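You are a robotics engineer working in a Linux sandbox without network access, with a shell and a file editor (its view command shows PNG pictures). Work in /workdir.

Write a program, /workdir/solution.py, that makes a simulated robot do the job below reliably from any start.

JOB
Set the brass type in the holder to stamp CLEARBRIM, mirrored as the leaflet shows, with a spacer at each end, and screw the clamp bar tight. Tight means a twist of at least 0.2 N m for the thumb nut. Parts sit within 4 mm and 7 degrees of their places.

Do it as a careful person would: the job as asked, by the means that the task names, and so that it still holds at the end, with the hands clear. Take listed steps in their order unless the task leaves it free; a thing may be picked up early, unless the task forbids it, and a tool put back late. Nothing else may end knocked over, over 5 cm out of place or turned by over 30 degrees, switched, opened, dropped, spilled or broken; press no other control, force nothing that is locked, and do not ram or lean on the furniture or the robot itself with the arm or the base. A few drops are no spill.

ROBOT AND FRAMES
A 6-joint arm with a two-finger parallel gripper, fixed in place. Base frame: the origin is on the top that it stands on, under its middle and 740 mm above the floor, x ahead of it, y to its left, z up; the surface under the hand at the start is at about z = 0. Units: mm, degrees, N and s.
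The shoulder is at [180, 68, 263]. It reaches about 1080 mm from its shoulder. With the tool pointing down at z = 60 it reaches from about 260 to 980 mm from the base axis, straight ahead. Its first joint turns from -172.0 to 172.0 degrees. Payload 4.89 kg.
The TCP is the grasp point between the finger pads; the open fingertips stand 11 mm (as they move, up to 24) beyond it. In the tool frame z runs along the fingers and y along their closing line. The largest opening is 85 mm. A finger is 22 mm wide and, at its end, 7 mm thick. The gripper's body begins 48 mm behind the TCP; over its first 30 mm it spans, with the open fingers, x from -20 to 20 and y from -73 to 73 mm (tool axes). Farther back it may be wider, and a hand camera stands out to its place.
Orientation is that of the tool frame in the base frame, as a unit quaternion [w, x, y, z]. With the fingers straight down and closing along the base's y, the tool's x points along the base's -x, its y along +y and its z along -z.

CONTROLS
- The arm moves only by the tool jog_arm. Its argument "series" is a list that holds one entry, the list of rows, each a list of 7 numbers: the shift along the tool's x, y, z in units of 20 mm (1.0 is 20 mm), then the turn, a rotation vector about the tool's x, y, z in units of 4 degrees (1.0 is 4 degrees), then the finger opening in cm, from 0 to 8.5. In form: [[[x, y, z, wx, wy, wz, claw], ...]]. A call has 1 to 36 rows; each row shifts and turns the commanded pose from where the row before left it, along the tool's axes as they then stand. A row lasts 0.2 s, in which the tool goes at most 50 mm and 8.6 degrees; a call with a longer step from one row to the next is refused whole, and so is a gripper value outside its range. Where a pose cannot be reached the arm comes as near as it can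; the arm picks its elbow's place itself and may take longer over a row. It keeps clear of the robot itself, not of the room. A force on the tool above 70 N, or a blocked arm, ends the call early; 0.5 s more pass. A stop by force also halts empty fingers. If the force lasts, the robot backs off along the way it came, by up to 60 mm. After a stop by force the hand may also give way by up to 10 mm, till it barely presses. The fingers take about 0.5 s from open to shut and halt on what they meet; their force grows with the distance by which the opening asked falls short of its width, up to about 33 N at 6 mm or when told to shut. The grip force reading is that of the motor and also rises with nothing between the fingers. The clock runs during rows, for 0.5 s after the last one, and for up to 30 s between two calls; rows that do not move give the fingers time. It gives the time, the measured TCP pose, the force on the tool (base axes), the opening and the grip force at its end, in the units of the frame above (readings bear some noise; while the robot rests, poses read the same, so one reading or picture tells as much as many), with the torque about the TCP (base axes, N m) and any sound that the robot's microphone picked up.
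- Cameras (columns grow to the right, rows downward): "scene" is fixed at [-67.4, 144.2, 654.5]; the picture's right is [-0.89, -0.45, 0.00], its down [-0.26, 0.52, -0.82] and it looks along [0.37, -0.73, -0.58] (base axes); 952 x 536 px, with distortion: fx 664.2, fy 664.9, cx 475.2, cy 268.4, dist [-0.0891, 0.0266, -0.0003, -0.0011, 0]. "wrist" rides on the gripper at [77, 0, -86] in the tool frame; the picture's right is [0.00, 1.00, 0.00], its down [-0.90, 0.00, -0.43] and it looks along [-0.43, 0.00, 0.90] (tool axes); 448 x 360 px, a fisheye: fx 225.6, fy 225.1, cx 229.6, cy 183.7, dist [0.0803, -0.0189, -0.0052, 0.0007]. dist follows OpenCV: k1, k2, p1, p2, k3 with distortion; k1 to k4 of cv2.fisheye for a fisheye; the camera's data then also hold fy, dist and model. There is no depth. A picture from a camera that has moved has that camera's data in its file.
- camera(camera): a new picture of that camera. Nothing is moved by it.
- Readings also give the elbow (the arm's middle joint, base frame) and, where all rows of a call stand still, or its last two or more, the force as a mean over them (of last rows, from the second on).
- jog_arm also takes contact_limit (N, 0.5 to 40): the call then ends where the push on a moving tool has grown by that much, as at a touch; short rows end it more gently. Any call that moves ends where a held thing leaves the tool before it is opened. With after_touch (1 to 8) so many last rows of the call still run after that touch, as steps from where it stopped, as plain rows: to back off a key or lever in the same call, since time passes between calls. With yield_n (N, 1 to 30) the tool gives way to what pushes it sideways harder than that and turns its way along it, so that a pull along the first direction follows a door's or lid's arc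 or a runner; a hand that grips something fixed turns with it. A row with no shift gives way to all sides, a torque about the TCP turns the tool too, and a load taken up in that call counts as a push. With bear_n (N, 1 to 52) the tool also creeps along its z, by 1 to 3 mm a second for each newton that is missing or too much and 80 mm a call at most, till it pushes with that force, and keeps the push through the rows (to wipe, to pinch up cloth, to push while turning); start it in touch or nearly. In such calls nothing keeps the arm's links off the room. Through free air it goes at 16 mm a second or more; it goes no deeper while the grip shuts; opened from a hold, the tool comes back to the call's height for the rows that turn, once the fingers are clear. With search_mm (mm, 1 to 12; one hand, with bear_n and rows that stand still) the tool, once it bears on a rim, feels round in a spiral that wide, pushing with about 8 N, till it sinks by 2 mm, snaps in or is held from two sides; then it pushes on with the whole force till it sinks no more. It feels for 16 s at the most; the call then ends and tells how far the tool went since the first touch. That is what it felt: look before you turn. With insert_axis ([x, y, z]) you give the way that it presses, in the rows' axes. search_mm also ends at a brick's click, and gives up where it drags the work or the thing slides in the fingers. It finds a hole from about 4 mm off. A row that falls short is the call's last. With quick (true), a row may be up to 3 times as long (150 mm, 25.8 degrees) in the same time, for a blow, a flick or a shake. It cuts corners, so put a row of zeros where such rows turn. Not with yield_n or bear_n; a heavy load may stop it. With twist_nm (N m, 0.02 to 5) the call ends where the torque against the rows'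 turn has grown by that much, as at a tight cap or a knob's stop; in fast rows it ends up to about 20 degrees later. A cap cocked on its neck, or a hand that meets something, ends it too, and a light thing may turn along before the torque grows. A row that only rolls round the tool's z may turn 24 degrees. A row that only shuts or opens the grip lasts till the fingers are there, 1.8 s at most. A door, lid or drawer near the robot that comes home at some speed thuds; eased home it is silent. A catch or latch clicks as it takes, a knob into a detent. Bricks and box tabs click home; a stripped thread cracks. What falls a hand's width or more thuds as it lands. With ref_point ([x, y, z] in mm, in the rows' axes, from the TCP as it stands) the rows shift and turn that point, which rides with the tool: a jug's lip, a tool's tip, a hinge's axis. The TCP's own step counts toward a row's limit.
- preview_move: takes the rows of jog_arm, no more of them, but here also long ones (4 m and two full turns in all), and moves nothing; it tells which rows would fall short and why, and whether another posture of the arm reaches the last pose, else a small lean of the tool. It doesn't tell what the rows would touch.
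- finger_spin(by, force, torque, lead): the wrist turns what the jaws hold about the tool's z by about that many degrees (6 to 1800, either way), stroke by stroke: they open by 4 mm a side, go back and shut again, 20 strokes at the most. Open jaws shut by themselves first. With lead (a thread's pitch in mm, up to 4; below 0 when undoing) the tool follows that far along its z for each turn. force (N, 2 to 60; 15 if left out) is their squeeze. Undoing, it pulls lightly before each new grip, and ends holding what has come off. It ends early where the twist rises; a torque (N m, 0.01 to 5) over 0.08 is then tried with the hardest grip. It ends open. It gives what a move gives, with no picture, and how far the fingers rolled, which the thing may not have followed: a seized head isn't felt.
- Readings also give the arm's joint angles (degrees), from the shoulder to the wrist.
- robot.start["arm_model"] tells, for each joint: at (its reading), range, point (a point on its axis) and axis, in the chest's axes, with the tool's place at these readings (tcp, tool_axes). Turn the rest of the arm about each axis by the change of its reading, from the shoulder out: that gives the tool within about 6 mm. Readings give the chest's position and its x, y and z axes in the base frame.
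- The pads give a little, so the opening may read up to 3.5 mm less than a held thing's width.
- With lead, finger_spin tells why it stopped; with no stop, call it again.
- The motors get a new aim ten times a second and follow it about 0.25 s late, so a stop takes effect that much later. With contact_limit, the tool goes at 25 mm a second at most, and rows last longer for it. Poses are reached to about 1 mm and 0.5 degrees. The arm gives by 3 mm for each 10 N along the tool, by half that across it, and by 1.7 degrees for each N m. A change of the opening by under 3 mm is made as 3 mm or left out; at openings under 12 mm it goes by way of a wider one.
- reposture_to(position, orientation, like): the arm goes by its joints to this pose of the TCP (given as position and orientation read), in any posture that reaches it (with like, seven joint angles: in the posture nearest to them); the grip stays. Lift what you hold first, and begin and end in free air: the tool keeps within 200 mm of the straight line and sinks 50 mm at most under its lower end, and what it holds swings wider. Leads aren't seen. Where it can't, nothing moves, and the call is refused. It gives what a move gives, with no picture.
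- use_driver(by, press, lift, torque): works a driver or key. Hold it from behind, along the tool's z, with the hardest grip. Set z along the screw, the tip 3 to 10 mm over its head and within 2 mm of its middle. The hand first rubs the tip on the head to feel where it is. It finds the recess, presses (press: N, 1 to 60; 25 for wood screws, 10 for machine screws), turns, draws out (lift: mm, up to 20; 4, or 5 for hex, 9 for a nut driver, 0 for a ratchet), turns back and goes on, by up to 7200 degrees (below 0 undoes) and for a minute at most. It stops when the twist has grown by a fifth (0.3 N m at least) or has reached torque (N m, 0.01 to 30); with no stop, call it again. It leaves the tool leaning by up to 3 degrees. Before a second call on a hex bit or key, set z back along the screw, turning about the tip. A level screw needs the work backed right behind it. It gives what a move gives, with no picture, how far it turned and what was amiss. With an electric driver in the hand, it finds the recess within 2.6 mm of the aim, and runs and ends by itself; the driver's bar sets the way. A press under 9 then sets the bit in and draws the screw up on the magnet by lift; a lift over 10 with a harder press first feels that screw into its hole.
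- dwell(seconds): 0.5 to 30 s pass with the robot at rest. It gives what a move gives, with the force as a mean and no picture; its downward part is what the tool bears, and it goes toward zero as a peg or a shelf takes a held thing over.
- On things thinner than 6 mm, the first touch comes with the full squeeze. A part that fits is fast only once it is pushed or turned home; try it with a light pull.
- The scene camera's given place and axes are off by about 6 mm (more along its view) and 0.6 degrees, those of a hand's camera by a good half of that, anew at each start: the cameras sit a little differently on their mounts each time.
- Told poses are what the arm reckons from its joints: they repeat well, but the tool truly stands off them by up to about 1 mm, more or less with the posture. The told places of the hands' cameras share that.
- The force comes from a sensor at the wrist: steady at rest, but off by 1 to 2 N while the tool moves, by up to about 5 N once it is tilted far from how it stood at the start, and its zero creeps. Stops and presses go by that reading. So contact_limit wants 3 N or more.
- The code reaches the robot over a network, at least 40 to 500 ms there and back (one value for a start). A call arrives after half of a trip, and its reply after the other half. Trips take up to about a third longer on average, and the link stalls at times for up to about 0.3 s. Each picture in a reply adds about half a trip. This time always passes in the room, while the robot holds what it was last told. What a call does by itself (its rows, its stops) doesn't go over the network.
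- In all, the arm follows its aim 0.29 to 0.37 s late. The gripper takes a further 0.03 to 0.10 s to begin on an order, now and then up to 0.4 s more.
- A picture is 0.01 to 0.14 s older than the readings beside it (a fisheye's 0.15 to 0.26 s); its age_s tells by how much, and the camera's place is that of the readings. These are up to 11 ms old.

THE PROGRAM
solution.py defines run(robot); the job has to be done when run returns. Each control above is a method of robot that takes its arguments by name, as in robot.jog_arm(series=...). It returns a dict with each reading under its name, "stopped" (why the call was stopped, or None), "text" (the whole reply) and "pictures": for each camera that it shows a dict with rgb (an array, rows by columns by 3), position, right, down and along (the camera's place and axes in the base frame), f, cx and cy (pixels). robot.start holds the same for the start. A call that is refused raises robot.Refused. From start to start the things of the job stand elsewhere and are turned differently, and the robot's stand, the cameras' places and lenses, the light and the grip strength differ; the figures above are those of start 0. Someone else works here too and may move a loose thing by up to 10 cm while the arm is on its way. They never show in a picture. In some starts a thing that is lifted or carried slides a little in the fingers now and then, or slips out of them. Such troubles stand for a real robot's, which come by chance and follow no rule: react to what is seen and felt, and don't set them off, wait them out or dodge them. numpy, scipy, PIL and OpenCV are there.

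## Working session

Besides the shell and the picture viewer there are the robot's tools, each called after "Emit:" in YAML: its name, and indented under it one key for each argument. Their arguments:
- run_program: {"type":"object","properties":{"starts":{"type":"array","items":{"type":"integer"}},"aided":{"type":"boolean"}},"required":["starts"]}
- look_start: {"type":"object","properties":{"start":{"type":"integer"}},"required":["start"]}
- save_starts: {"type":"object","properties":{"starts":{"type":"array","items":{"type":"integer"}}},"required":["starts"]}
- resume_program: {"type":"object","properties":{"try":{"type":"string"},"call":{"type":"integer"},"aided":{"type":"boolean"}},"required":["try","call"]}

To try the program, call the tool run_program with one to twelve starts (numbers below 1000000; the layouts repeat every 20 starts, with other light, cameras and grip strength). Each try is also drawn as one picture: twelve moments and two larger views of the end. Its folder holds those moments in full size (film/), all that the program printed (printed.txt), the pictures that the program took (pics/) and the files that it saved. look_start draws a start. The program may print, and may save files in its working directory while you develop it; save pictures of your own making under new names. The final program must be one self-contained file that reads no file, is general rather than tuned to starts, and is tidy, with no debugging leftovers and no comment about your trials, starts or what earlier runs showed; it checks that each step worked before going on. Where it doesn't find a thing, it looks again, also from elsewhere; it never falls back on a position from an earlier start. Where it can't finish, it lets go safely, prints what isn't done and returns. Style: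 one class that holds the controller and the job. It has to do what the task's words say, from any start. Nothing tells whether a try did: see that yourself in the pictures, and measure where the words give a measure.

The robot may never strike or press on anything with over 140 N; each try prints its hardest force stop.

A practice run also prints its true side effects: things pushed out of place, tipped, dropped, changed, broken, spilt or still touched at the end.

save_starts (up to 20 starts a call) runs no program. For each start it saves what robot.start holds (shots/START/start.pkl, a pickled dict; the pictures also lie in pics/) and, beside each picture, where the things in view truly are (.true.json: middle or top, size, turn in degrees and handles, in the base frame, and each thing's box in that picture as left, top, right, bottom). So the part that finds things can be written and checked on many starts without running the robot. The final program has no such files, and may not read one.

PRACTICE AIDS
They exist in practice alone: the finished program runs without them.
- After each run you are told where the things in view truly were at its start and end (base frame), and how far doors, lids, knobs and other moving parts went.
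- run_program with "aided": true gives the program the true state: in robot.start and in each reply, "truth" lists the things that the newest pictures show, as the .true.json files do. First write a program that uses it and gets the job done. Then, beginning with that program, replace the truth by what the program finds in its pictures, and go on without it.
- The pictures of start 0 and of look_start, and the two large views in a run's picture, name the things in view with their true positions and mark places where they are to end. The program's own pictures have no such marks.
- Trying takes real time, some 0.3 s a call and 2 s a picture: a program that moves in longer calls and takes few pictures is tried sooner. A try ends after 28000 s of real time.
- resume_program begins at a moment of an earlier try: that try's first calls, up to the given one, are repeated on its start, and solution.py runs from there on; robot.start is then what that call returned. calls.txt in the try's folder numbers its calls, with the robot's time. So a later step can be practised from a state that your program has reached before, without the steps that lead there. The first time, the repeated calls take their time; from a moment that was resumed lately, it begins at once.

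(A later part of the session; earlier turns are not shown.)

```bash
cd /workdir/dev && cat p2_scan.py
```

```text
# ---------------------------------------------------------------- small parts

def ink(letter, points, blur):
    """How far each point of the type's face belongs to the raised letter, from 0 to 1."""
    distance = np.full(points.shape[:-1], np.inf)
    for stroke in STROKES[letter]:
        for i, (start, end) in enumerate(zip(stroke, stroke[1:])):
            length = math.dist(start, end)
            heading = math.degrees(math.atan2(end[1] - start[1], end[0] - start[0]))
            along, aside, _ = np.moveaxis(to_local(np.array([*start, 0, heading]), points), -1, 0)
            piece = np.hypot(along - np.clip(along, 0, length), aside) - 1.6
            piece = np.maximum(piece, -along) if i == 0 else piece
            piece = np.maximum(piece, along - length) if i == len(stroke) - 2 else piece
            distance = np.minimum(distance, piece)
    return 1 / (1 + np.exp(distance / blur))


def standard(values):
    values = values - values.mean()
    return values / (np.linalg.norm(values) + 1e-6)


def fit_letter(views, letter, pose, z_play=0.01):
    """Moves the pose onto the letter in the views; also gives the correlation with it."""
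    face = grid(TYPE_WIDTH[letter] / 2 - 1.3, 9.2, 0.65, 23).reshape(-1, 3)
    pose = np.array(pose, float)
    samples = []
    for view in views:
        seen = face[in_sight(view, to_base(pose, face))]
        if len(seen) < 0.6 * len(face):
            return pose, 0.0
        blur = 0.55 * np.linalg.norm(view.origin - pose[:3]) / view.focal[0]
        samples.append((view, view.rgb.mean(2, dtype=float), seen, standard(ink(letter, seen, blur))))

    def errors(step):
        misses = []
        for view, grey, seen, wanted in samples:
            pixels = project(view, to_base(pose + step, seen))
            misses.append(standard(map_coordinates(grey, pixels.T[::-1], order=1, mode="nearest")) - wanted)
        return np.concatenate([*misses, [0.08 * step[2] / z_play]])

    result = least_squares(errors, np.zeros(4), x_scale=[1, 1, 1, 5], max_nfev=25, xtol=1e-3, ftol=1e-4)
    return pose + result.x, 1 - np.sum(result.fun[:-1] ** 2) / (2 * len(views))


def fit_thing(views, kind, pose, z_play=0.01):
    if kind in STROKES:
        return fit_letter(views, kind, pose, z_play)
    return fit_outline(views, OUTLINE[kind], pose, z_play=z_play)


def peaks_of(score, least, spacing):
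    return [tuple(at) for at in np.argwhere((score >= maximum_filter(score, spacing)) & (score > least))]


def disc_mean(image, radius):
    disc = np.linalg.norm(grid(radius, radius, SCAN_STEP), axis=-1) <= radius
    return cv2.filter2D(image, -1, disc / disc.sum())


@functools.cache
def letter_kernel(letter, yaw):
    face = grid(10, 10, SCAN_STEP) @ spin(yaw)
    disc = np.linalg.norm(face, axis=-1) <= 10
    shape = np.where(abs(face[..., 0]) < TYPE_WIDTH[letter] / 2 - 1, ink(letter, face, 0.6), 0.35)
    return standard((shape - shape[disc].mean()) * disc).astype(np.float32)


def letter_guesses(light, red, blue):
    """Places in a picture from above that look like a brass letter: (row, column), letter, yaw."""
    image, letters = np.exp(0.5 * light), list(TYPE_WIDTH)
    spread = np.sqrt(np.maximum(disc_mean(image ** 2, 10) - disc_mean(image, 10) ** 2, 0) + 0.004)
    gain = (disc_mean(red - blue, 12) > 0.08) * (disc_mean(red, 8) > 0.15) / spread * SCAN_STEP / math.sqrt(100 * math.pi)
    scores, yaws = np.zeros((2, len(letters), *image.shape))
    for (k, letter), yaw in itertools.product(enumerate(letters), range(0, 360, 12)):
        match = cv2.filter2D(image, -1, letter_kernel(letter, yaw)) * gain
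        yaws[k][match > scores[k]] = yaw
        scores[k] = np.maximum(scores[k], match)
    for row, column in peaks_of(scores.max(0), 0.55, 9):
        top, left = max(row - 3, 0), max(column - 3, 0)
        near = scores[:, top:row + 4, left:column + 4]
        for k in np.argsort(-near.max((1, 2)))[:4]:
            at = tuple(np.unravel_index(near[k].argmax(), near[k].shape) + np.array([top, left]))
            yield at, letters[k], yaws[k][at]


def nut_guesses(light, red, blue):
    """Places where a dark grey disc of a nut's size lies."""
    dark = np.clip(np.minimum(red, blue) / 0.18, 0, 1) * np.clip(0.6 - light, 0, 1)
    contrast = disc_mean(dark, 11) + 1.8 * disc_mean(dark, 16) - 2.8 * disc_mean(dark, 20)
    return [(at, "nut", 0.0) for at in peaks_of(contrast, 0.3, 17)]


def spacer_guesses(light, red, blue):
    """Places where a plain grey rectangle of a spacer's size has an edge on all four sides."""
    slopes = [np.gradient(cv2.GaussianBlur(image, None, 0.7)) for image in (light, 2 * red)]
    patch = grid(14, 14, SCAN_STEP)
    score, best_yaw = np.zeros_like(light), np.zeros_like(light)
    for yaw in range(0, 180, 10):
        local, sides = patch @ spin(yaw), []
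        for axis, half in enumerate((8.0, 10.5)):
            dx, dy, _ = spin(yaw)[:, axis]
            slope = np.minimum(np.hypot(*(dx * by_column + dy * by_row for by_row, by_column in slopes)), 0.15)
            for side in (-half, half):
                kernel = np.exp(-(local[..., axis] - side) ** 2) * (abs(local[..., 1 - axis]) < 17 - half)
                sides.append(cv2.filter2D(slope, -1, kernel / kernel.sum()))
        match = np.min(sides, 0) + np.mean(sides, 0)
        best_yaw[match > score] = yaw
        score = np.maximum(score, match)
    plain = disc_mean(light ** 2, 5) - disc_mean(light, 5) ** 2 < 0.01
    score *= plain & (disc_mean(np.minimum(red, blue), 5) > 0.1) & (disc_mean(light, 5) > -0.3)
    return [(at, "spacer", best_yaw[at]) for at in peaks_of(score, 0.1, 7)]


def supports(holder, place):
    """The heights at which a part may stand at this place."""
    local = to_local(holder, place)
    heights = [] if within(local, PLATE_HALF[0] + 3, -PLATE_HALF[1] - 3, PLATE_HALF[1] + 3) else [0.0]
    if within(local, SLOT_END, SLOT_FRONT, SLOT_BACK):
        heights += [SLOT_FLOOR]
    elif within(local, PLATE_HALF[0], -PLATE_HALF[1], PLATE_HALF[1]):
        heights += [PLATE_TOP]
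    if within(local, 150, STUD_Y - 13, WALL_BACK):
        heights += [WALL_TOP]
    return heights


def is_brass(view, letter, pose):
    """Whether a type at this pose would have a brass rim, a bright letter and no bench showing in its face."""
    face = grid(TYPE_WIDTH[letter] / 2 - 2.5, 8, 1, 23)
    light, red, _ = tones(view, to_base(pose, face))
    _, rim_red, rim_blue = tones(view, to_base(pose, np.array(rectangle(TYPE_WIDTH[letter] / 2, 10.5, 21, 10, 10))[:, :3]))
    bright = light[ink(letter, face, 0.3) > 0.8].mean() > -0.2
    return bright and np.percentile(red, 15) > 0.1 and np.mean(rim_red - rim_blue) > 0.15


def looks_like(view, kind, pose, score):
    """Whether a fit is good and lies on something of that kind's colour."""
    if kind in STROKES:
        return score > (0.94 if kind == "L" else 0.88) and is_brass(view, kind, pose)
    if kind == "bar":
        return score > 0.5
    light, red, blue = tones(view, to_base(pose, np.array(circle(0, 0, SIZE[kind][2], 8 if kind == "nut" else 5.5, 24))[:, :3]))
    grey = red.mean() > 0.1 and blue.mean() > 0.1 and light.std() < 0.12
    return grey and (score > 0.55 and light.mean() < 0.1 if kind == "nut" else score > 0.75 and light.mean() > -0.2)


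def scan(view, holder):
    """The upright small parts that a wrist picture shows."""
    height = view.origin[2] - 22
    frame = np.array([*view.origin[:2], 22, yaw_of(view.tool)])
    points = to_base(frame, grid(0.62 * height, height, SCAN_STEP) - [0.2 * height, 0, 0])
    inner = cv2.erode(in_sight(view, points).astype(np.uint8), np.ones((11, 11)), borderValue=0) > 0
    shades, found, things = tones(view, points), [], []
    for at, kind, yaw in [*letter_guesses(*shades), *nut_guesses(*shades), *spacer_guesses(*shades)]:
        for foot in (0.0, PLATE_TOP, SLOT_FLOOR, WALL_TOP):
            top = view.origin + (points[at] - view.origin) * (view.origin[2] - holder[2] - foot - SIZE[kind][2]) / height
            if inner[at] and foot in supports(holder, top) and to_local(holder, top)[1] < 200:
                guess = np.array([*top[:2], holder[2] + foot, frame[3] + yaw])
                if kind in STROKES and not is_brass(view, kind, guess):
                    continue
                guess = align(view, OUTLINE[kind], guess, 7) if kind == "nut" else guess
                pose, score = fit_thing([view], kind, guess)
                if looks_like(view, kind, pose, score) and math.dist(pose[:2], guess[:2]) < 3:
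                    rank = score + (kind in STROKES) - 0.001 * foot * (foot != SLOT_FLOOR)
                    found.append((rank, points[at], Record(kind=kind, pose=pose, score=score)))
    found.sort(key=lambda entry: -entry[0])
    while found:
        _, place, thing = found[0]
        things.append(thing)
        found = [entry for entry in found if math.dist(entry[1], place) > 11]
    return things


def is_bench(view, points):
    _, red, blue = tones(view, points)
    return np.maximum(red, blue) < 0.1


def card_front(view, holder):
    """For each 5 mm along the holder, how far behind it the view shows the foot of a standing card."""
    local = grid(500, 110, 5) + [0, 180, 0]
    points = to_base(holder, local)
    covered = (~is_bench(view, points) & in_sight(view, points)).astype(np.uint8)
    covered = cv2.morphologyEx(covered, cv2.MORPH_OPEN, np.ones((9, 15)), borderValue=0)
    return np.where(covered, local[..., 1] - 5, 300).min(0)


def hand_points(gap):
    """Points on the outside of the hand, from the tip in the tool's axes."""
    rings = [(11.5, gap / 2 + out, 0) for out in (-0.5, 3, 6.7)] + [(11.5, gap / 2 + out, -6) for out in (10, 14.5)]
    rings += [(14, gap / 2 + 26, -38), (20, 52, -55), (20, 68, -75), (45, 45, -150)]
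    points = [[x, side * y, z] for half, y, z in rings for x in np.linspace(-half, half, 9) for side in (-1, 1)]
    return np.array(points + [[97, y, -98] for y in (-22, 22)])
```

```bash
cd /workdir/dev && cat p3_arm.py
```

```text
class Typesetter:
    """Drives the arm and does the job."""

    def __init__(self, robot):
        self.robot = robot
        self.accept(robot.start)
        self.aim, self.aim_axes, self.gap = self.tip, self.axes, min(robot.start["finger_gap"], 85.0)
        model = robot.start["arm_model"]
        self.hub = np.array(robot.start["chest position"]) + model["point"][0]
        self.arm_offset = float(np.dot(np.subtract(model["tcp"], model["point"][0]), model["axis"][1]))
        self.lens_axes = self.axes.T @ read_picture(robot.start["pictures"]["wrist"]).axes
        self.lens_at, self.lens_bias, self.mount = LENS_AT, np.zeros(3), np.zeros(6)
        self.holder = None
        self.cards = np.full(201, 300.0)
        self.things, self.places = [], []
        self.held = self.lost = None

    # ------------------------------------------------------------ motion

    def accept(self, reply):
        w, x, y, z = reply["orientation"]
        self.reply = reply
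        self.axes = Rotation.from_quat([x, y, z, w]).as_matrix()
        self.tip = np.array(reply["position"], float) + TIP * self.axes[:, 2]
        return reply

    def heading(self, tip):
        """Direction of the arm's plane for this tip."""
        x, y = tip[:2] - self.hub[:2]
        return math.degrees(math.atan2(y, x) - math.asin(self.arm_offset / max(math.hypot(x, y), 200)))

    def wrist_angle(self, tip, yaw):
        return wrap(self.heading(tip) - yaw + 180)

    def overturn(self, tip, yaw):
        """What has to be added to this yaw to bring it within the wrist's range."""
        wrist = self.wrist_angle(tip, yaw)
        return wrist - np.clip(wrist, -WRIST_RANGE, WRIST_RANGE)

    def hand_axes(self, tip, yaw, lean=0.0):
        """Axes nearest to this yaw that the wrist allows, with the wrist leaning towards the middle of the bench."""
        axes = pointing_down(yaw + self.overturn(tip, yaw))
        if not lean:
            return axes
        about = np.cross(UP, to_base(self.holder, [0, -150, 0]) - tip)
        return turn(lean * about / (np.linalg.norm(about) + 1e-6)) @ axes

    def rows(self, start, end, stride, sweep=8.0):
        """Rows along a straight line between two (tip, axes); the hand turns the way that the wrist allows."""
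        (origin, first), (tip, axes) = start, end
        swing = wrap(self.heading(tip) - self.heading(origin))
        swing -= self.wrist_angle(tip, yaw_of(axes)) - self.wrist_angle(origin, yaw_of(first))
        tilt = turn_between(first, spin(-swing) @ axes)
        count = math.ceil(max(np.linalg.norm(tip - origin) / stride, (abs(swing) + np.linalg.norm(tilt)) / sweep, 1))
        frames = [spin(swing * i / count) @ first @ turn(tilt * i / count) for i in range(count + 1)]
        places = [origin + (tip - origin) * i / count - TIP * frames[i][:, 2] for i in range(count + 1)]
        return [[*((places[i + 1] - places[i]) @ frames[i] / 20).tolist(),
                 *(turn_between(frames[i], frames[i + 1]) / 4).tolist(), self.gap / 10] for i in range(count)]

    def reaches(self, tips, axes):
        """Whether the arm can go from where it is through these tips."""
        poses = [(self.aim, self.aim_axes), *((np.array(tip, float), axes) for tip in tips)]
        rows = [row for start, end in zip(poses, poses[1:]) for row in self.rows(start, end, 80, 25)]
        return "would fall short" not in self.robot.preview_move(series=[rows])

    def move(self, tip, axes=None, stride=40.0, touch=None):
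        """Moves the tip; with touch, only till it meets that force. Tells whether it was stopped."""
        tip, axes = np.array(tip, float), self.aim_axes if axes is None else axes
        rows = self.rows((self.aim, self.aim_axes), (tip, axes), stride)
        options = {} if touch is None else {"contact_limit": touch}
        for first in range(0, len(rows), 36):
            stopped = self.accept(self.robot.jog_arm(series=[rows[first:first + 36]], **options))["stopped"]
            if stopped or "short by" in self.reply["text"]:
                break
        far = np.linalg.norm(tip - self.aim) > 30
        trust = 1.0 if stopped or np.linalg.norm(self.tip - tip) > 3 else 0.4 if far else 0.0
        self.aim = tip + trust * (self.tip - tip)
        self.aim_axes = axes @ turn(trust * turn_between(axes, self.axes))
        if self.held and (self.reply["finger_gap"] < 8 or "left the tool" in (stopped or "")):
            raise RuntimeError(f"the {self.held.kind} slipped in the fingers")
        return bool(stopped)

    def shift(self, step, stride=40.0, touch=None):
        """Moves the tip by a step along the holder's axes."""
        return self.move(self.aim + spin(self.holder[3]) @ step, None, stride, touch)

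    def open_to(self, gap):
        self.gap = float(gap)
        self.move(self.aim)
        return self.reply["finger_gap"]

    def travel(self, tip, axes, stride=40.0, level=HOVER):
        """Goes up, across and down. The hand never swings round near the cards behind the holder."""
        tip = np.array(tip, float)
        level = max(level, tip[2])
        stops = [([*self.aim[:2], level], self.aim_axes)] if self.aim[2] < level - 4 else []
        turns = np.linalg.norm(turn_between(self.aim_axes, axes)) > 20
        if self.holder is not None and (turns or math.dist(self.aim[:2], tip[:2]) > 100):
            for end, facing in ((self.aim, self.aim_axes), (tip, axes)):
                x, y, _ = to_local(self.holder, end)
                if y > 60:
                    stops.append(([*to_base(self.holder, [np.clip(x, -230, 230), 30, 0])[:2], level], facing))
        stops += [([*tip[:2], level], axes)] + ([(tip, axes)] if level - tip[2] > 0.5 else [])
        for stop, facing in stops:
            if self.move(stop, facing, stride):
                raise RuntimeError("the arm met something on its way")

    def touch_down(self, height, play=2.5):
        """Lowers the tip till it meets what should stop it at this height; gives how much higher that was."""
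        if self.aim[2] < height + 3.5 or not self.move([*self.aim[:2], height + 3], stride=3, touch=5):
            if not self.move([*self.aim[:2], height - play], stride=0.6, touch=3):
                return -math.inf
        return self.tip[2] - height

    # ------------------------------------------------------------ looking

    def raw_look(self):
        view = read_picture(self.robot.camera(camera="wrist")["pictures"]["wrist"])
        return changed(view, gap=self.reply["finger_gap"], told_tip=self.tip, told_axes=self.axes)

    def calibrated(self, view, mount=None):
        origin, tool = view.origin - self.lens_bias, view.axes @ self.lens_axes.T
        view = changed(view, origin=origin, tool=tool, tip=origin + tool @ (TIP * UP - self.lens_at))
        return remounted(view, self.mount if mount is None else mount)

    def look(self):
        return self.calibrated(self.raw_look())

    def go_look(self, x, y, height, side):
        """Takes the camera over a place in the holder's frame, on the given side of the tip."""
        yaw = self.holder[3] + side
        tip = to_base(self.holder, [x, y, height]) - LENS_AT[0] * spin(yaw)[:, 0]
        choices = [self.hand_axes(tip, yaw, lean) for lean in (0, 7, 14)]
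        self.travel(tip, next((axes for axes in choices[:-1] if self.reaches([tip], axes)), choices[-1]))

    def find_holder(self):
        """Finds the holder roughly from afar and confirms it with the wrist camera."""
        high = max(self.aim[2], 300.0)
        self.move([*self.aim[:2], high])
        self.open_to(40)
        scene = read_picture(self.robot.start["pictures"]["scene"])
        middle = scene.origin - scene.axes[:, 2] * scene.origin[2] / scene.axes[2, 2]
        for swing in (0, 30, -30, 15):
            if swing:
                out = middle[:2] - self.hub[:2]
                aside = spin(swing) @ np.array([*out * 480 / np.linalg.norm(out), 0]) + [*self.hub[:2], high]
                self.travel(aside, pointing_down(self.heading(aside) + 180))
                scene = read_picture(self.robot.camera(camera="scene")["pictures"]["scene"])
            score, pose = max((search_holder(view, middle, 700, 4, range(0, 360, 4)) for view in (scene, self.look())),
                              key=lambda found: found[0])
            if score < 0.62:
                continue
            over = to_base(pose, [0, 20, high])
            self.travel(over, self.hand_axes(over, pose[3] - 90))
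            score, pose = search_holder(self.look(), pose, 260, 2, pose[3] + np.array([*range(-6, 7), *range(174, 187)]))
            if score > 0.7:
                self.holder = pose
                return
        raise RuntimeError("the holder was not found")

    def calibrate(self):
        """Finds the holder's exact pose together with how the wrist camera sits on its mount."""
        shots = []
        for station in ((0, -10, 130, -90), (-125, -25, HOVER, -90), (125, -25, HOVER, -90),
                        (125, 25, HOVER, 90), (-125, 25, HOVER, 90), (0, 10, 130, 90)):
            self.go_look(*station)
            shots.append(self.raw_look())
        self.fit_lens(shots)
        self.fit_mount(shots)
        self.open_to(14)
        over = to_base(self.holder, [0, -24, HOVER])
        self.travel(over, self.hand_axes(over, self.holder[3] + 90))
        higher = self.touch_down(self.holder[2] + PLATE_TOP, 4)
        self.move(over)
        self.open_to(40)
        self.holder[2] += higher if abs(higher) < 3 else 0
        if self.fit_mount(shots) < 0.6:
            raise RuntimeError("the holder's edges were not made out")
        for shot in shots:
            self.notice(self.calibrated(shot))

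    def fit_lens(self, shots):
        """The told camera place is the told hand's plus a fixed part and a bias in the base frame."""
        self.lens_axes = Rotation.from_matrix([shot.told_axes.T @ shot.axes for shot in shots]).mean().as_matrix()
        terms = [np.hstack([shot.axes @ self.lens_axes.T, np.eye(3)]) for shot in shots]
        offsets = [shot.origin - shot.told_tip + TIP * shot.told_axes[:, 2] - term[:, :3] @ LENS_AT
                   for shot, term in zip(shots, terms)]
        both = np.linalg.lstsq(np.vstack([*terms, 0.1 * np.eye(6)]), np.concatenate([*offsets, np.zeros(6)]))[0]
        self.lens_at, self.lens_bias = LENS_AT + both[:3], both[3:]

    def fit_mount(self, shots):
        outline = OUTLINE["holder"]
        poses = [align(self.calibrated(shot), outline, self.holder, 16, (-1, 0, 1)) for shot in shots]
        for reach in (5, 5, 4, 2.5, 1.5):
            edges = [find_edges(self.calibrated(shot), outline, pose, reach) for shot, pose in zip(shots, poses)]

            def errors(values):
                pose = np.array([*values[:2], self.holder[2], values[2]])
                misses = [edge_errors(self.calibrated(shot, values[3:]), found, pose) for shot, found in zip(shots, edges)]
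                return np.concatenate([*misses, values[3:] * np.repeat([0.1, 1.0], 3)])

            result = least_squares(errors, [*self.holder[[0, 1, 3]], *self.mount], loss="cauchy", f_scale=0.25 * reach)
            self.holder[[0, 1, 3]], self.mount = result.x[:3], result.x[3:]
            poses = [self.holder] * len(shots)
        return agreement(result.fun[:-6], edges)

    # ------------------------------------------------------------ what lies where

    def card_at(self, x):
        return self.cards[np.clip(np.rint(np.asarray(x) / 5).astype(int) + 100, 0, 200)]

    def forget(self, thing):
        self.things = [other for other in self.things if other is not thing]

    def notice(self, view):
        """Takes what a view shows into the list of loose things."""
        self.cards = np.minimum(self.cards, card_front(view, self.holder))
        for thing in self.things:
            top = to_base(thing.pose, grid(3, 3, 3, SIZE[thing.kind][2] - 2))
            if thing.kind != "bar" and in_sight(view, top).all() and is_bench(view, top).mean() > 0.5:
                self.forget(thing)
        for thing in scan(view, self.holder):
            x, y, _ = to_local(self.holder, thing.pose[:3])
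            taken = any(place.filled and place.kind != "bar" and math.dist(place.pose[:2], thing.pose[:2]) < 12
                        for place in self.places)
            if y < self.card_at(x) + 5 and not taken:
                self.things = [old for old in self.things if old.kind == "bar" or math.dist(old.pose[:2], thing.pose[:2]) > 11]
                self.things.append(changed(thing, view=view))

    def tops(self, points, without=None):
        """The height of what stands at the points."""
        local = to_local(self.holder, points)
        x, y = local[..., 0], local[..., 1]
        top = np.maximum.reduce([
            (PLATE_TOP + 0.7) * within(local, PLATE_HALF[0], -PLATE_HALF[1], PLATE_HALF[1]),
            WALL_TOP * within(local, WALL_END, SLOT_FRONT, WALL_BACK),
            STUD_TOP * (np.hypot(abs(x) - STUD_X, y - STUD_Y) < 4.5),
            (y - self.card_at(x)) / CARD_SLOPE]) + self.holder[2]
        for thing in self.things + [place for place in self.places if place.filled]:
            width, depth, height = SIZE[thing.kind]
            local = to_local(thing.pose, points)
            if thing is not without:
                inside = within(local, width / 2, -depth / 2, depth / 2)
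                inside &= thing.kind != "nut" or np.hypot(local[..., 0], local[..., 1]) < width / 2
                top = np.where(inside, np.maximum(top, thing.pose[2] + height), top)
        return top
```

```bash
cd /workdir/dev && cat p4_job.py; cat wrap.py; cat build.sh; cat lg.sh; cat off.py
```

```text
    def loose(self, kind):
        return [thing for thing in self.things if thing.kind == kind]

    def survey(self, kind=None, near=(0, 0)):
        """Looks over the bench; given a kind, nearest first and only till one more of that kind shows."""
        known = len(self.loose(kind))
        stations = [(0, 30, -90), (317, 20, 0), (317, -200, 0), (0, -250, -90), (0, -110, -90), (-317, -200, 180), (-317, 20, 180)]
        if kind:
            stations += [(x, y, -90) for x in (-200, 200) for y in (30, -110, -300)]
            stations.sort(key=lambda station: math.dist(station[:2], near[:2]))
        self.open_to(40)
        for x, y, side in stations:
            self.go_look(x, y, 130, side)
            self.notice(self.look())
            if len(self.loose(kind)) > known:
                return

    def find_bar(self):
        """Searches for the bar from high up and fits its outline from nearer."""
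        self.things = [thing for thing in self.things if thing.kind != "bar"]
        self.open_to(40)
        for x, y in ((0, -130), (130, -220), (-130, -60), (-130, -220), (130, -60)):
            self.go_look(x, y, 280, -90)
            view = self.look()
            score, pose = search_bar(view, self.holder)
            if score > 0.5:
                self.go_look(*to_local(self.holder, pose[:3])[:2] - [0, 50], 150, -90)
                view = self.look()
                pose, score = fit_thing([view], "bar", align(view, OUTLINE["bar"], pose, 12, range(-3, 4)))
                if score > 0.5:
                    self.things.append(Record(kind="bar", pose=pose, score=score, view=view))
                    return

    def find(self, kind, near):
        if not self.loose(kind):
            self.find_bar() if kind == "bar" else self.survey(kind, to_local(self.holder, near))
        if not self.loose(kind):
            raise RuntimeError(f"no loose {kind} was found")
        return min(self.loose(kind), key=lambda thing: math.dist(thing.pose[:2], near[:2]))

    # ------------------------------------------------------------ taking and putting down

    @staticmethod
    def grip_styles(kind):
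        """The hand's turn against the thing, the tip's shift along the hand's x, and whether that suits the thing's place.

        A type goes in with the fingers' edge just short of its right side, where its neighbour will be.
        """
        if kind == "bar":
            return [(turned, shift, True) for turned in (0, 180) for shift in (28, 40, 14, 0)]
        if kind == "nut":
            return [(0, 0, True), (180, 0, True), (0, 5, False), (0, -5, False)]
        flush = SIZE[kind][0] / 2 - FINGER_HALF - 1
        spare = [(turned, shift, False) for turned in (0, 90, 180, 270) for shift in (0, 6, -6)]
        return [(0, flush, True), (180, -flush, True), *spare]

    def choose_grip(self, thing, goal):
        """The best grip that is clear of all around and within reach; one that suits the goal where there is one."""
        kind, grips = thing.kind, []
        width, depth, height = SIZE[kind]
        usual, highest = dict(bar=(7.0, 7.5), nut=(4.0, 5.0), spacer=(11.5, 13.0)).get(kind, (11.5, 16.0))
        for (order, (turned, shift, suits)), extra, lean in itertools.product(
                enumerate(self.grip_styles(kind)), range(0, 360, SYMMETRY[kind]), (0, 4, 8, 13, 18)):
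            pose, span = thing.pose + [0, 0, 0, extra], width if turned % 180 else depth
            yaw = pose[3] + turned
            foot = pose[:3] + shift * spin(yaw)[:, 0]
            if self.overturn(foot, yaw):
                continue
            axes = self.hand_axes(foot, yaw, lean)
            points = foot + hand_points(span + 7) @ axes.T
            needed = np.max(self.tops(points, thing) + 0.8 - points[:, 2])
            suits = (suits and not lean and needed <= highest and goal is not None
                     and abs(self.wrist_angle(goal, goal[3] + turned)) < WRIST_RANGE - 6)
            rise = max(needed, usual if suits else min(usual, 8.0))
            swing = abs(self.wrist_angle(foot, yaw) - self.wrist_angle(self.aim, yaw_of(self.aim_axes)))
            cost = 20 * (not suits) + lean + 0.5 * rise + 0.1 * order + swing / 100 + 30 * abs(axes[2, 1])
            if rise <= height - 3:
                grips.append((cost, Record(kind=kind, pose=pose, turned=turned, tip=foot + rise * UP, axes=axes,
                                           span=span, suits=suits, lean=lean)))
        tried = []
        for _, grip in sorted(grips, key=lambda entry: entry[0]):
            tried.append((grip.suits, grip.lean))
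            above = [*grip.tip[:2], max(HOVER, CARRY + grip.tip[2] - grip.pose[2]) + 3]
            if tried.count(tried[-1]) <= 2 and self.reaches([above, grip.tip - 2 * UP], grip.axes):
                return grip
        raise RuntimeError(f"the {kind} cannot be gripped where it lies")

    def look_at(self, thing):
        """Looks from where the hand is, and forgets the thing unless it is seen again."""
        view = self.look()
        self.notice(view)
        if thing.kind == "bar":
            pose, score = fit_thing([view], "bar", align(view, OUTLINE["bar"], thing.pose, 4))
            if score > 0.5:
                self.things.append(Record(kind="bar", pose=pose, score=score, view=view))
        self.forget(thing)

    def take(self, kind, goal, near=None):
        """Picks up a loose thing of this kind; without a goal any grip will do."""
        near = goal if near is None else near
        for _ in range(10):
            thing = self.find(kind, near[:3])
            near, grip = thing.pose, self.choose_grip(thing, goal)
            above = np.array([*grip.tip[:2], max(HOVER, thing.pose[2] + 40)])
            if thing.view is None or math.dist(thing.view.tip, above) > 16 or thing.view.told_tip is not self.tip:
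                self.open_to(40)
                self.travel(above, grip.axes)
                self.look_at(thing)
                continue
            self.grasp(thing, grip, above)
            if grip.suits or goal is None:
                return
            near = self.put_aside()
        raise RuntimeError(f"the {kind} was not picked up")

    def grasp(self, thing, grip, above):
        self.gap = grip.span + 7
        self.move(above, grip.axes)
        if self.move(grip.tip, stride=4, touch=4) or math.dist(self.tip, grip.tip) > 2:
            raise RuntimeError(f"the fingers did not get round the {thing.kind}")
        if abs(self.open_to(0) - grip.span + 0.7) > 2.5:
            raise RuntimeError(f"the fingers did not close squarely on the {thing.kind}")
        self.forget(thing)
        view = self.look()
        pose, score = fit_thing([view], grip.kind, [*grip.pose[:3], yaw_of(view.tool) - grip.turned])
        ahead = np.cross(UP, view.tool[:, 1]) / np.linalg.norm(np.cross(UP, view.tool[:, 1]))
        squared = np.column_stack([ahead, -view.tool[:, 1], np.cross(view.tool[:, 1], ahead)]) @ spin(-grip.turned)
        hold = view.tip - pose[:3]
        hold -= (hold @ view.tool[:, 1]) * view.tool[:, 1]
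        self.held = changed(grip, view=view, pose=pose, score=score, hold=hold @ squared, hand=squared.T @ view.tool)
        self.move(self.aim + 6 * UP, stride=3)

    def slid(self):
        """Whether the thing in the hand no longer sits as it was gripped."""
        held = self.held
        pose, score = fit_thing([changed(held.view, rgb=self.look().rgb)], held.kind, held.pose)
        turned = abs(pose[3] - held.pose[3]) * (held.kind != "nut")
        self.last = (pose - held.pose, score, held.score)
        return math.dist(pose[:2], held.pose[:2]) > 1.0 or turned > 4 or score < 0.75 * held.score

    def carry(self, pose):
        """Takes the thing in the hand to above this pose; gives the height of the tip with the thing set down there."""
        tip = to_base(pose, self.held.hold)
        level = CARRY + self.holder[2] + self.held.hold[2] + 12 * (self.held.kind == "bar")
        axes = spin(pose[3]) @ self.held.hand
        if self.held.kind == "bar" and np.linalg.norm(turn_between(self.aim_axes, axes)) > 15:
            for facing in (self.aim_axes, axes):
                self.travel([*to_base(self.holder, [0, -130, 0])[:2], level], facing, 25, level)
        self.travel([*tip[:2], level], axes, 25, level)
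        return tip[2]

    def release(self):
        span, self.held = self.held.span, None
        self.open_to(span + 6)
        self.move([*self.aim[:2], max(HOVER, self.aim[2] + 25)], stride=15)
        self.open_to(40)

    def put_aside(self):
        """Sets the thing in the hand down on a free spot in front of the holder."""
        width, depth, _ = SIZE[self.held.kind]
        spots = [np.array([*to_base(self.holder, [x, y, 0]), self.holder[3]]) for x in range(-160, 161, 40) for y in range(-100, -281, -30)]
        around = grid(width / 2 + 24, depth / 2 + 36, 5)
        spot = min(spots, key=lambda pose: 1000 * np.mean(self.tops(to_base(pose, around)) > self.holder[2] + 1) * len(spots)
                   + math.dist(pose[:2], self.aim[:2]))
        spot[3] += self.overturn(spot, spot[3] + self.held.turned)
        self.touch_down(self.carry(spot), 5)
        self.things.append(Record(kind=self.held.kind, pose=spot, view=None))
        self.release()
        return spot

    # ------------------------------------------------------------ the job

    def list_places(self):
        """The places in the leaflet's order: the row from the right, then the bar and the two nuts."""
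        places, edge = [], SLOT_END
        for kind in ("spacer", *WORD, "spacer"):
            places.append((kind, [edge - SIZE[kind][0] / 2, SLOT_BACK - SIZE[kind][1] / 2, SLOT_FLOOR]))
            edge -= SIZE[kind][0]
        places.append(("bar", [0, STUD_Y, PLATE_TOP]))
        places += [("nut", [side * STUD_X, STUD_Y, PLATE_TOP + SIZE["bar"][2]]) for side in (1, -1)]
        self.places = [Record(kind=kind, pose=np.array([*to_base(self.holder, at), self.holder[3]]), filled=False)
                       for kind, at in places]

    def beside(self, place, step):
        return np.array([*to_base(place.pose, step), place.pose[3]])

    def set_piece(self, place):
        """Stands a type or spacer in the slot and slides it against the back wall and its neighbour."""
        last = place is self.places[len(WORD) + 1]
        self.take(place.kind, place.pose)
        floor = self.carry(self.beside(place, [-4, -1.5, 0]))
        if self.slid():
            raise RuntimeError(f"the {place.kind} slid in the fingers")
        if last:
            if self.move([*self.aim[:2], floor + WALL_TOP - SLOT_FLOOR + 2.5], stride=3, touch=4):
                raise RuntimeError("something stands over the end of the slot")
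            if not self.shift([7, 0, 0], 0.5, 3):
                raise RuntimeError("the last letter was not felt")
            self.shift([-1.0, 0, 0])
        if abs(self.touch_down(floor)) > 2:
            raise RuntimeError(f"the {place.kind} did not reach the slot's floor")
        self.shift([0, 0, 0.5])
        self.shift([0, 4, 0], 0.4, 3)
        self.shift([3 if last else 7.5, 0, 0], 0.4, 3)
        self.shift([0, 0, -0.4])
        self.release()
        self.confirm(place)

    def sits(self, view, place):
        """Whether the view shows the right thing, the right way round, in this place."""
        pose, score = fit_thing([view], place.kind, place.pose)
        turned = abs(pose[3] - place.pose[3]) * (place.kind != "nut")
        self.last = (to_local(place.pose, pose[:3]), turned, score)
        return score > (0.86 if place.kind in STROKES else 0.5) and math.dist(pose[:2], place.pose[:2]) < 2.6 and turned < 4

    def shows(self, place):
        """Checks a place from where the hand is and, failing that, from two other sides."""
        x, y, _ = to_local(self.holder, place.pose[:3])
        for station in (None, (x, y - 15, 100, -90), (x + 30, y + 15, 100, 90)):
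            if station:
                self.go_look(*station)
            if self.sits(self.look(), place):
                return True
        return False

    def confirm(self, place):
        place.filled = self.shows(place)
        if not place.filled:
            self.lost = Record(kind=place.kind, place=place.pose[:3])
            raise RuntimeError(f"the {place.kind} does not sit in its place")

    def set_row(self):
        """Sets the row from the right; where a piece is found amiss, those left of it come out again."""
        row = self.places[:-3]
        for _ in range(3):
            for place in row:
                if not place.filled:
                    self.persist(self.set_piece, place)
            self.go_look(0, -10, 100, -90)
            view = self.look()
            amiss = next((i for i, place in enumerate(row) if not self.sits(view, place) and not self.shows(place)), None)
            if amiss is None:
                return
            for place in row[amiss:]:
                place.filled = False
            self.go_look(0, -10, 100, -90)
            self.notice(self.look())
            self.persist(self.clear_slot)
        raise RuntimeError("the row does not read as it should")

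    def clear_slot(self):
        """Takes the loose things out of the slot, from the left."""
        while True:
            inside = [thing for thing in self.things
                      if within(to_local(self.holder, thing.pose[:3]), WALL_END, SLOT_FRONT - 8, WALL_BACK)]
            if not inside:
                return
            thing = min(inside, key=lambda thing: to_local(self.holder, thing.pose[:3])[0])
            self.take(thing.kind, None, thing.pose)
            self.put_aside()

    def set_bar(self, place):
        """Lowers the bar onto both studs, as far as the fingers can go beside the type, and lets it slide down."""
        self.take("bar", place.pose)
        self.carry(place.pose)
        if self.slid():
            raise RuntimeError("the bar slid in the fingers")
        self.touch_down(self.holder[2] + SLOT_FLOOR + SIZE["M"][2] + 3, 2)
        if self.tip[2] - self.held.hold[2] > self.holder[2] + STUD_TOP - 1.5:
            raise RuntimeError("the bar did not go over the studs")
        self.release()
        self.press_bar(place)
        self.confirm(place)

    def press_bar(self, place):
        """Presses the bar down near each end till both ends are felt to lie on the plate."""
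        top, seated = place.pose[2] + SIZE["bar"][2], 0
        self.open_to(14)
        for side in (1, -1) * 4:
            over = to_base(place.pose, [side * 90, -4, HOVER - PLATE_TOP])
            self.travel(over, self.hand_axes(over, self.holder[3] - 90))
            seated = seated + 1 if abs(self.touch_down(top)) < 1.2 else 0
            if seated == 2:
                break
            if not seated:
                self.move([*self.aim[:2], max(top, self.aim[2] - 8)], stride=0.6, touch=12)
        self.move(over)
        self.open_to(40)

    def start_nut(self, place):
        """Puts a nut over the end of its stud."""
        self.take("nut", place.pose)
        seat = self.carry(place.pose)
        if self.slid():
            raise RuntimeError("the nut slid in the fingers")
        thread = seat + THREAD
        if self.touch_down(thread) > 2:
            self.accept(self.robot.jog_arm(series=[[[0] * 7] * 5], bear_n=4, search_mm=3))
            self.aim, self.aim_axes = self.tip, self.axes
        if abs(self.tip[2] - thread) > 2:
            raise RuntimeError("the nut did not go onto the stud")
        return seat

    def set_nut(self, place):
        seat = self.start_nut(place)
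        self.held = None
        for _ in range(8):
            left = self.tip[2] - seat + 0.8
            if left < 0.05:
                break
            self.accept(self.robot.finger_spin(by=float(np.clip(360 * left, 90, 1800)), force=15, torque=TIGHT + 0.04, lead=1.0))
            self.aim, self.aim_axes, self.gap = self.tip, self.axes, 36.0
            if self.reply["stopped"]:
                break
        twist = self.tighten(seat)
        self.move([*self.aim[:2], HOVER + 10], stride=15)
        self.open_to(40)
        self.confirm(place)
        if twist < TIGHT:
            raise RuntimeError("the nut is not tight")

    def tighten(self, seat):
        """Turns the nut between the fingers on with the hardest grip; gives the greatest twist that it bore."""
        best = 0.0
        for _ in range(3):
            back = max(self.wrist_angle(self.aim, yaw_of(self.aim_axes)) - 110, 11)
            self.move([*self.aim[:2], seat], pointing_down(yaw_of(self.aim_axes) + back))
            idle = self.reply["torque"][2]
            self.open_to(0)
            for _ in range(4):
                self.move(self.aim, spin(-2) @ self.aim_axes)
                best = max(best, self.reply["torque"][2] - idle)
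                if best > TIGHT + 0.08:
                    break
            self.open_to(36)
            if best > TIGHT + 0.04:
                break
        return best

    def recover(self):
        """Gets the hand free and empty, and looks for what it has lost."""
        if self.held and self.open_to_gap() > 8:
            self.put_aside()
        if self.held:
            self.lost, self.held = Record(kind=self.held.kind, place=self.tip), None
        if self.gap < 25:
            self.open_to(max(self.reply["finger_gap"] + 6, 25))
        self.move([*self.aim[:2], max(self.aim[2], HOVER)], stride=10)
        if self.lost:
            lost, self.lost = self.lost, None
            self.find_bar() if lost.kind == "bar" else self.survey(lost.kind, to_local(self.holder, lost.place))

    def open_to_gap(self):
        return self.accept(self.robot.dwell(seconds=0.6))["finger_gap"]

    def persist(self, step, *arguments):
        """Does a step, and after a mishap recovers and does it again."""
        trouble = None
        for _ in range(7):
            try:
                if trouble:
                    self.recover()
                return step(*arguments)
            except RuntimeError as error:
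                trouble = error
                print(f"{error}; trying again")
        raise trouble

    def work(self):
        self.persist(self.find_holder)
        self.persist(self.calibrate)
        self.list_places()
        self.persist(self.survey)
        self.persist(self.find_bar)
        self.set_row()
        self.persist(self.set_bar, self.places[-3])
        for place in self.places[-2:]:
            self.persist(self.set_nut, place)
        self.go_look(0, -40, 150, -90)
        view = self.look()
        for place in self.places:
            self.sits(view, place)


def run(robot):
    Typesetter(robot).work()


# ======== development wrapper ========
def run(robot):
    import pickle, traceback, time as _t
    np.set_printoptions(suppress=True, precision=2, linewidth=200)
    logf = open('log.txt', 'w'); calls = []; views = []
    def log(*a): __import__('builtins').print(*a, file=logf, flush=True)
    def print_(*a): log('!!', *a); print_.real(*a)
    import builtins; print_.real = builtins.print; globals()['print'] = print_
    class Proxy:
        start = robot.start; Refused = robot.Refused
        def __getattr__(s, name):
            def call(**kw):
                r = getattr(robot, name)(**kw); calls.append(name)
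                if name == 'preview_move': log('   #%d preview' % len(calls), r['text'][:60])
                elif name != 'camera' and 'position' in r:
                    log('   #%d %s%s t=%.0f' % (len(calls), name, {k: v for k, v in kw.items() if k != 'series'} or '', r['time']), r['position'], 'F', r['ft_force'], 'Tz', r['torque'][2], 'gap', r['finger_gap'], (r['stopped'] or '')[:70],
                        {k: r[k] for k in r if k not in ('stopped', 'text', 'time', 'position', 'orientation', 'ft_force', 'torque', 'finger_gap', 'gripper_force', 'joint angles', 'elbow', 'chest position', 'chest axes', 'truth', 'pictures', 'mean force', "joints allow a turn about the tool's z of")} or '')
                return r
            return call
    def short(v):
        if isinstance(v, Record): return '<%s>' % ' '.join(short(getattr(v, k)) for k in ('kind', 'pose', 'score', 'turned', 'tip', 'suits', 'lean') if hasattr(v, k))
        if isinstance(v, (list, tuple)): return '[' + ' '.join(short(x) for x in v) + ']'
        if isinstance(v, np.ndarray): return str(v) if v.ndim == 1 else 'M'
        if isinstance(v, float): return '%.2f' % v
        return str(v)
    quiet = ('accept heading wrist_angle lean_needed hand_axes rows reaches shift move open_to travel risen_axes calibrated look raw_look persist shows confirm overturn forget go_look card_at tops loose fills beside accept notice fit_lens ' + globals().get('QUIET', '')).split()
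    def trace(name, f):
        def g(self, *a, **k):
            log('>', name, short(a), k or '')
            r = f(self, *a, **k)
            log('<', name, short(r), short(self.held.hold) if name == 'grasp' else '', short(self.last) if name in ('slid', 'sits') else '')
            return r
        return g
    for name, f in list(vars(Typesetter).items()):
        if callable(f) and not name.startswith('__') and name not in quiet and not isinstance(f, staticmethod): setattr(Typesetter, name, trace(name, f))
    raw = Typesetter.raw_look
    def raw_look(self):
        v = raw(self); views.append(dict(vars(v), rgb=v.rgb.astype(np.uint8), call=len(calls))); log('   #%d view %d' % (len(calls), len(views) - 1)); return v
    Typesetter.raw_look = raw_look
    job = Typesetter(Proxy())
    try:
        getattr(job, globals().get('ENTRY', 'work'))()
    except Exception:
        log(traceback.format_exc()); print(traceback.format_exc()[-200:])
    log('holder', job.holder, 'mount', job.mount, 'bias', job.lens_bias, 'at', job.lens_at, 'cpu', _t.process_time())
    pickle.dump(dict(views=views, truth=robot.start.get('truth'), state={k: getattr(job, k) for k in ('holder', 'mount', 'lens_bias', 'lens_at', 'lens_axes', 'cards')}), open('rec.pkl', 'wb'))
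#!/bin/bash
cd /workdir/dev; cat p1_head.py p2_scan.py p3_arm.py p4_job.py > sol.py
if [ "$1" = final ]; then cp sol.py ../solution.py; else cat sol.py $1 wrap.py > ../solution.py; fi
python3 -m py_compile ../solution.py
#!/bin/bash
# lg.sh run [pattern]
grep -v '^   #' /workdir/runs/$1/log.txt | grep -v '^> \(find\|choose\|slid\|look_at\|grasp\|carry\|release\|touch\|fit_m\|take\)' | grep -v '^< \(find \|carry\|release\|take\|set_\)' | cut -c1-${2:-170}
import sys,pickle,json,glob,importlib.util,numpy as np
sys.path.insert(0,'/workdir/dev')
np.set_printoptions(suppress=True,precision=2,linewidth=220)
import sol
from sol import *
from mont import mont
def load(run):
    r=pickle.load(open('/workdir/runs/%s/rec.pkl'%run,'rb'))
    job=Typesetter.__new__(Typesetter); vars(job).update(r['state'])
    views=[job.calibrated(Record(**{**v,'rgb':v['rgb'].astype(np.float32)})) for v in r['views']]
    return job,views,r
def truth(start):
    out={}
    for cam in ('scene','wrist'):
        for t in json.load(open('/workdir/shots/%d/pics/000_%s.true.json'%(start%20,cam)))['things']:
            n=t['name']; k={'end spacer':'spacer','thumb nut':'nut','clamp bar':'bar'}.get(n, n[7].upper() if n.startswith('letter') else None)
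            if k and 'centre' in t: out[(k,tuple(t['centre']))]=Record(kind=k,pose=np.array([*t['centre'][:2],0,t['yaw']]))
    return list(out.values())
def recal(run):
    job,views,r=load(run)
    raw=[Record(**{**v,'rgb':v['rgb'].astype(np.float32)}) for v in r['views']]
    job.mount=np.zeros(6); job.holder=job.holder+[4,-4,0,0.7]
    sc=job.fit_mount(raw[2:8])
    return job,[job.calibrated(v) for v in raw],sc
```

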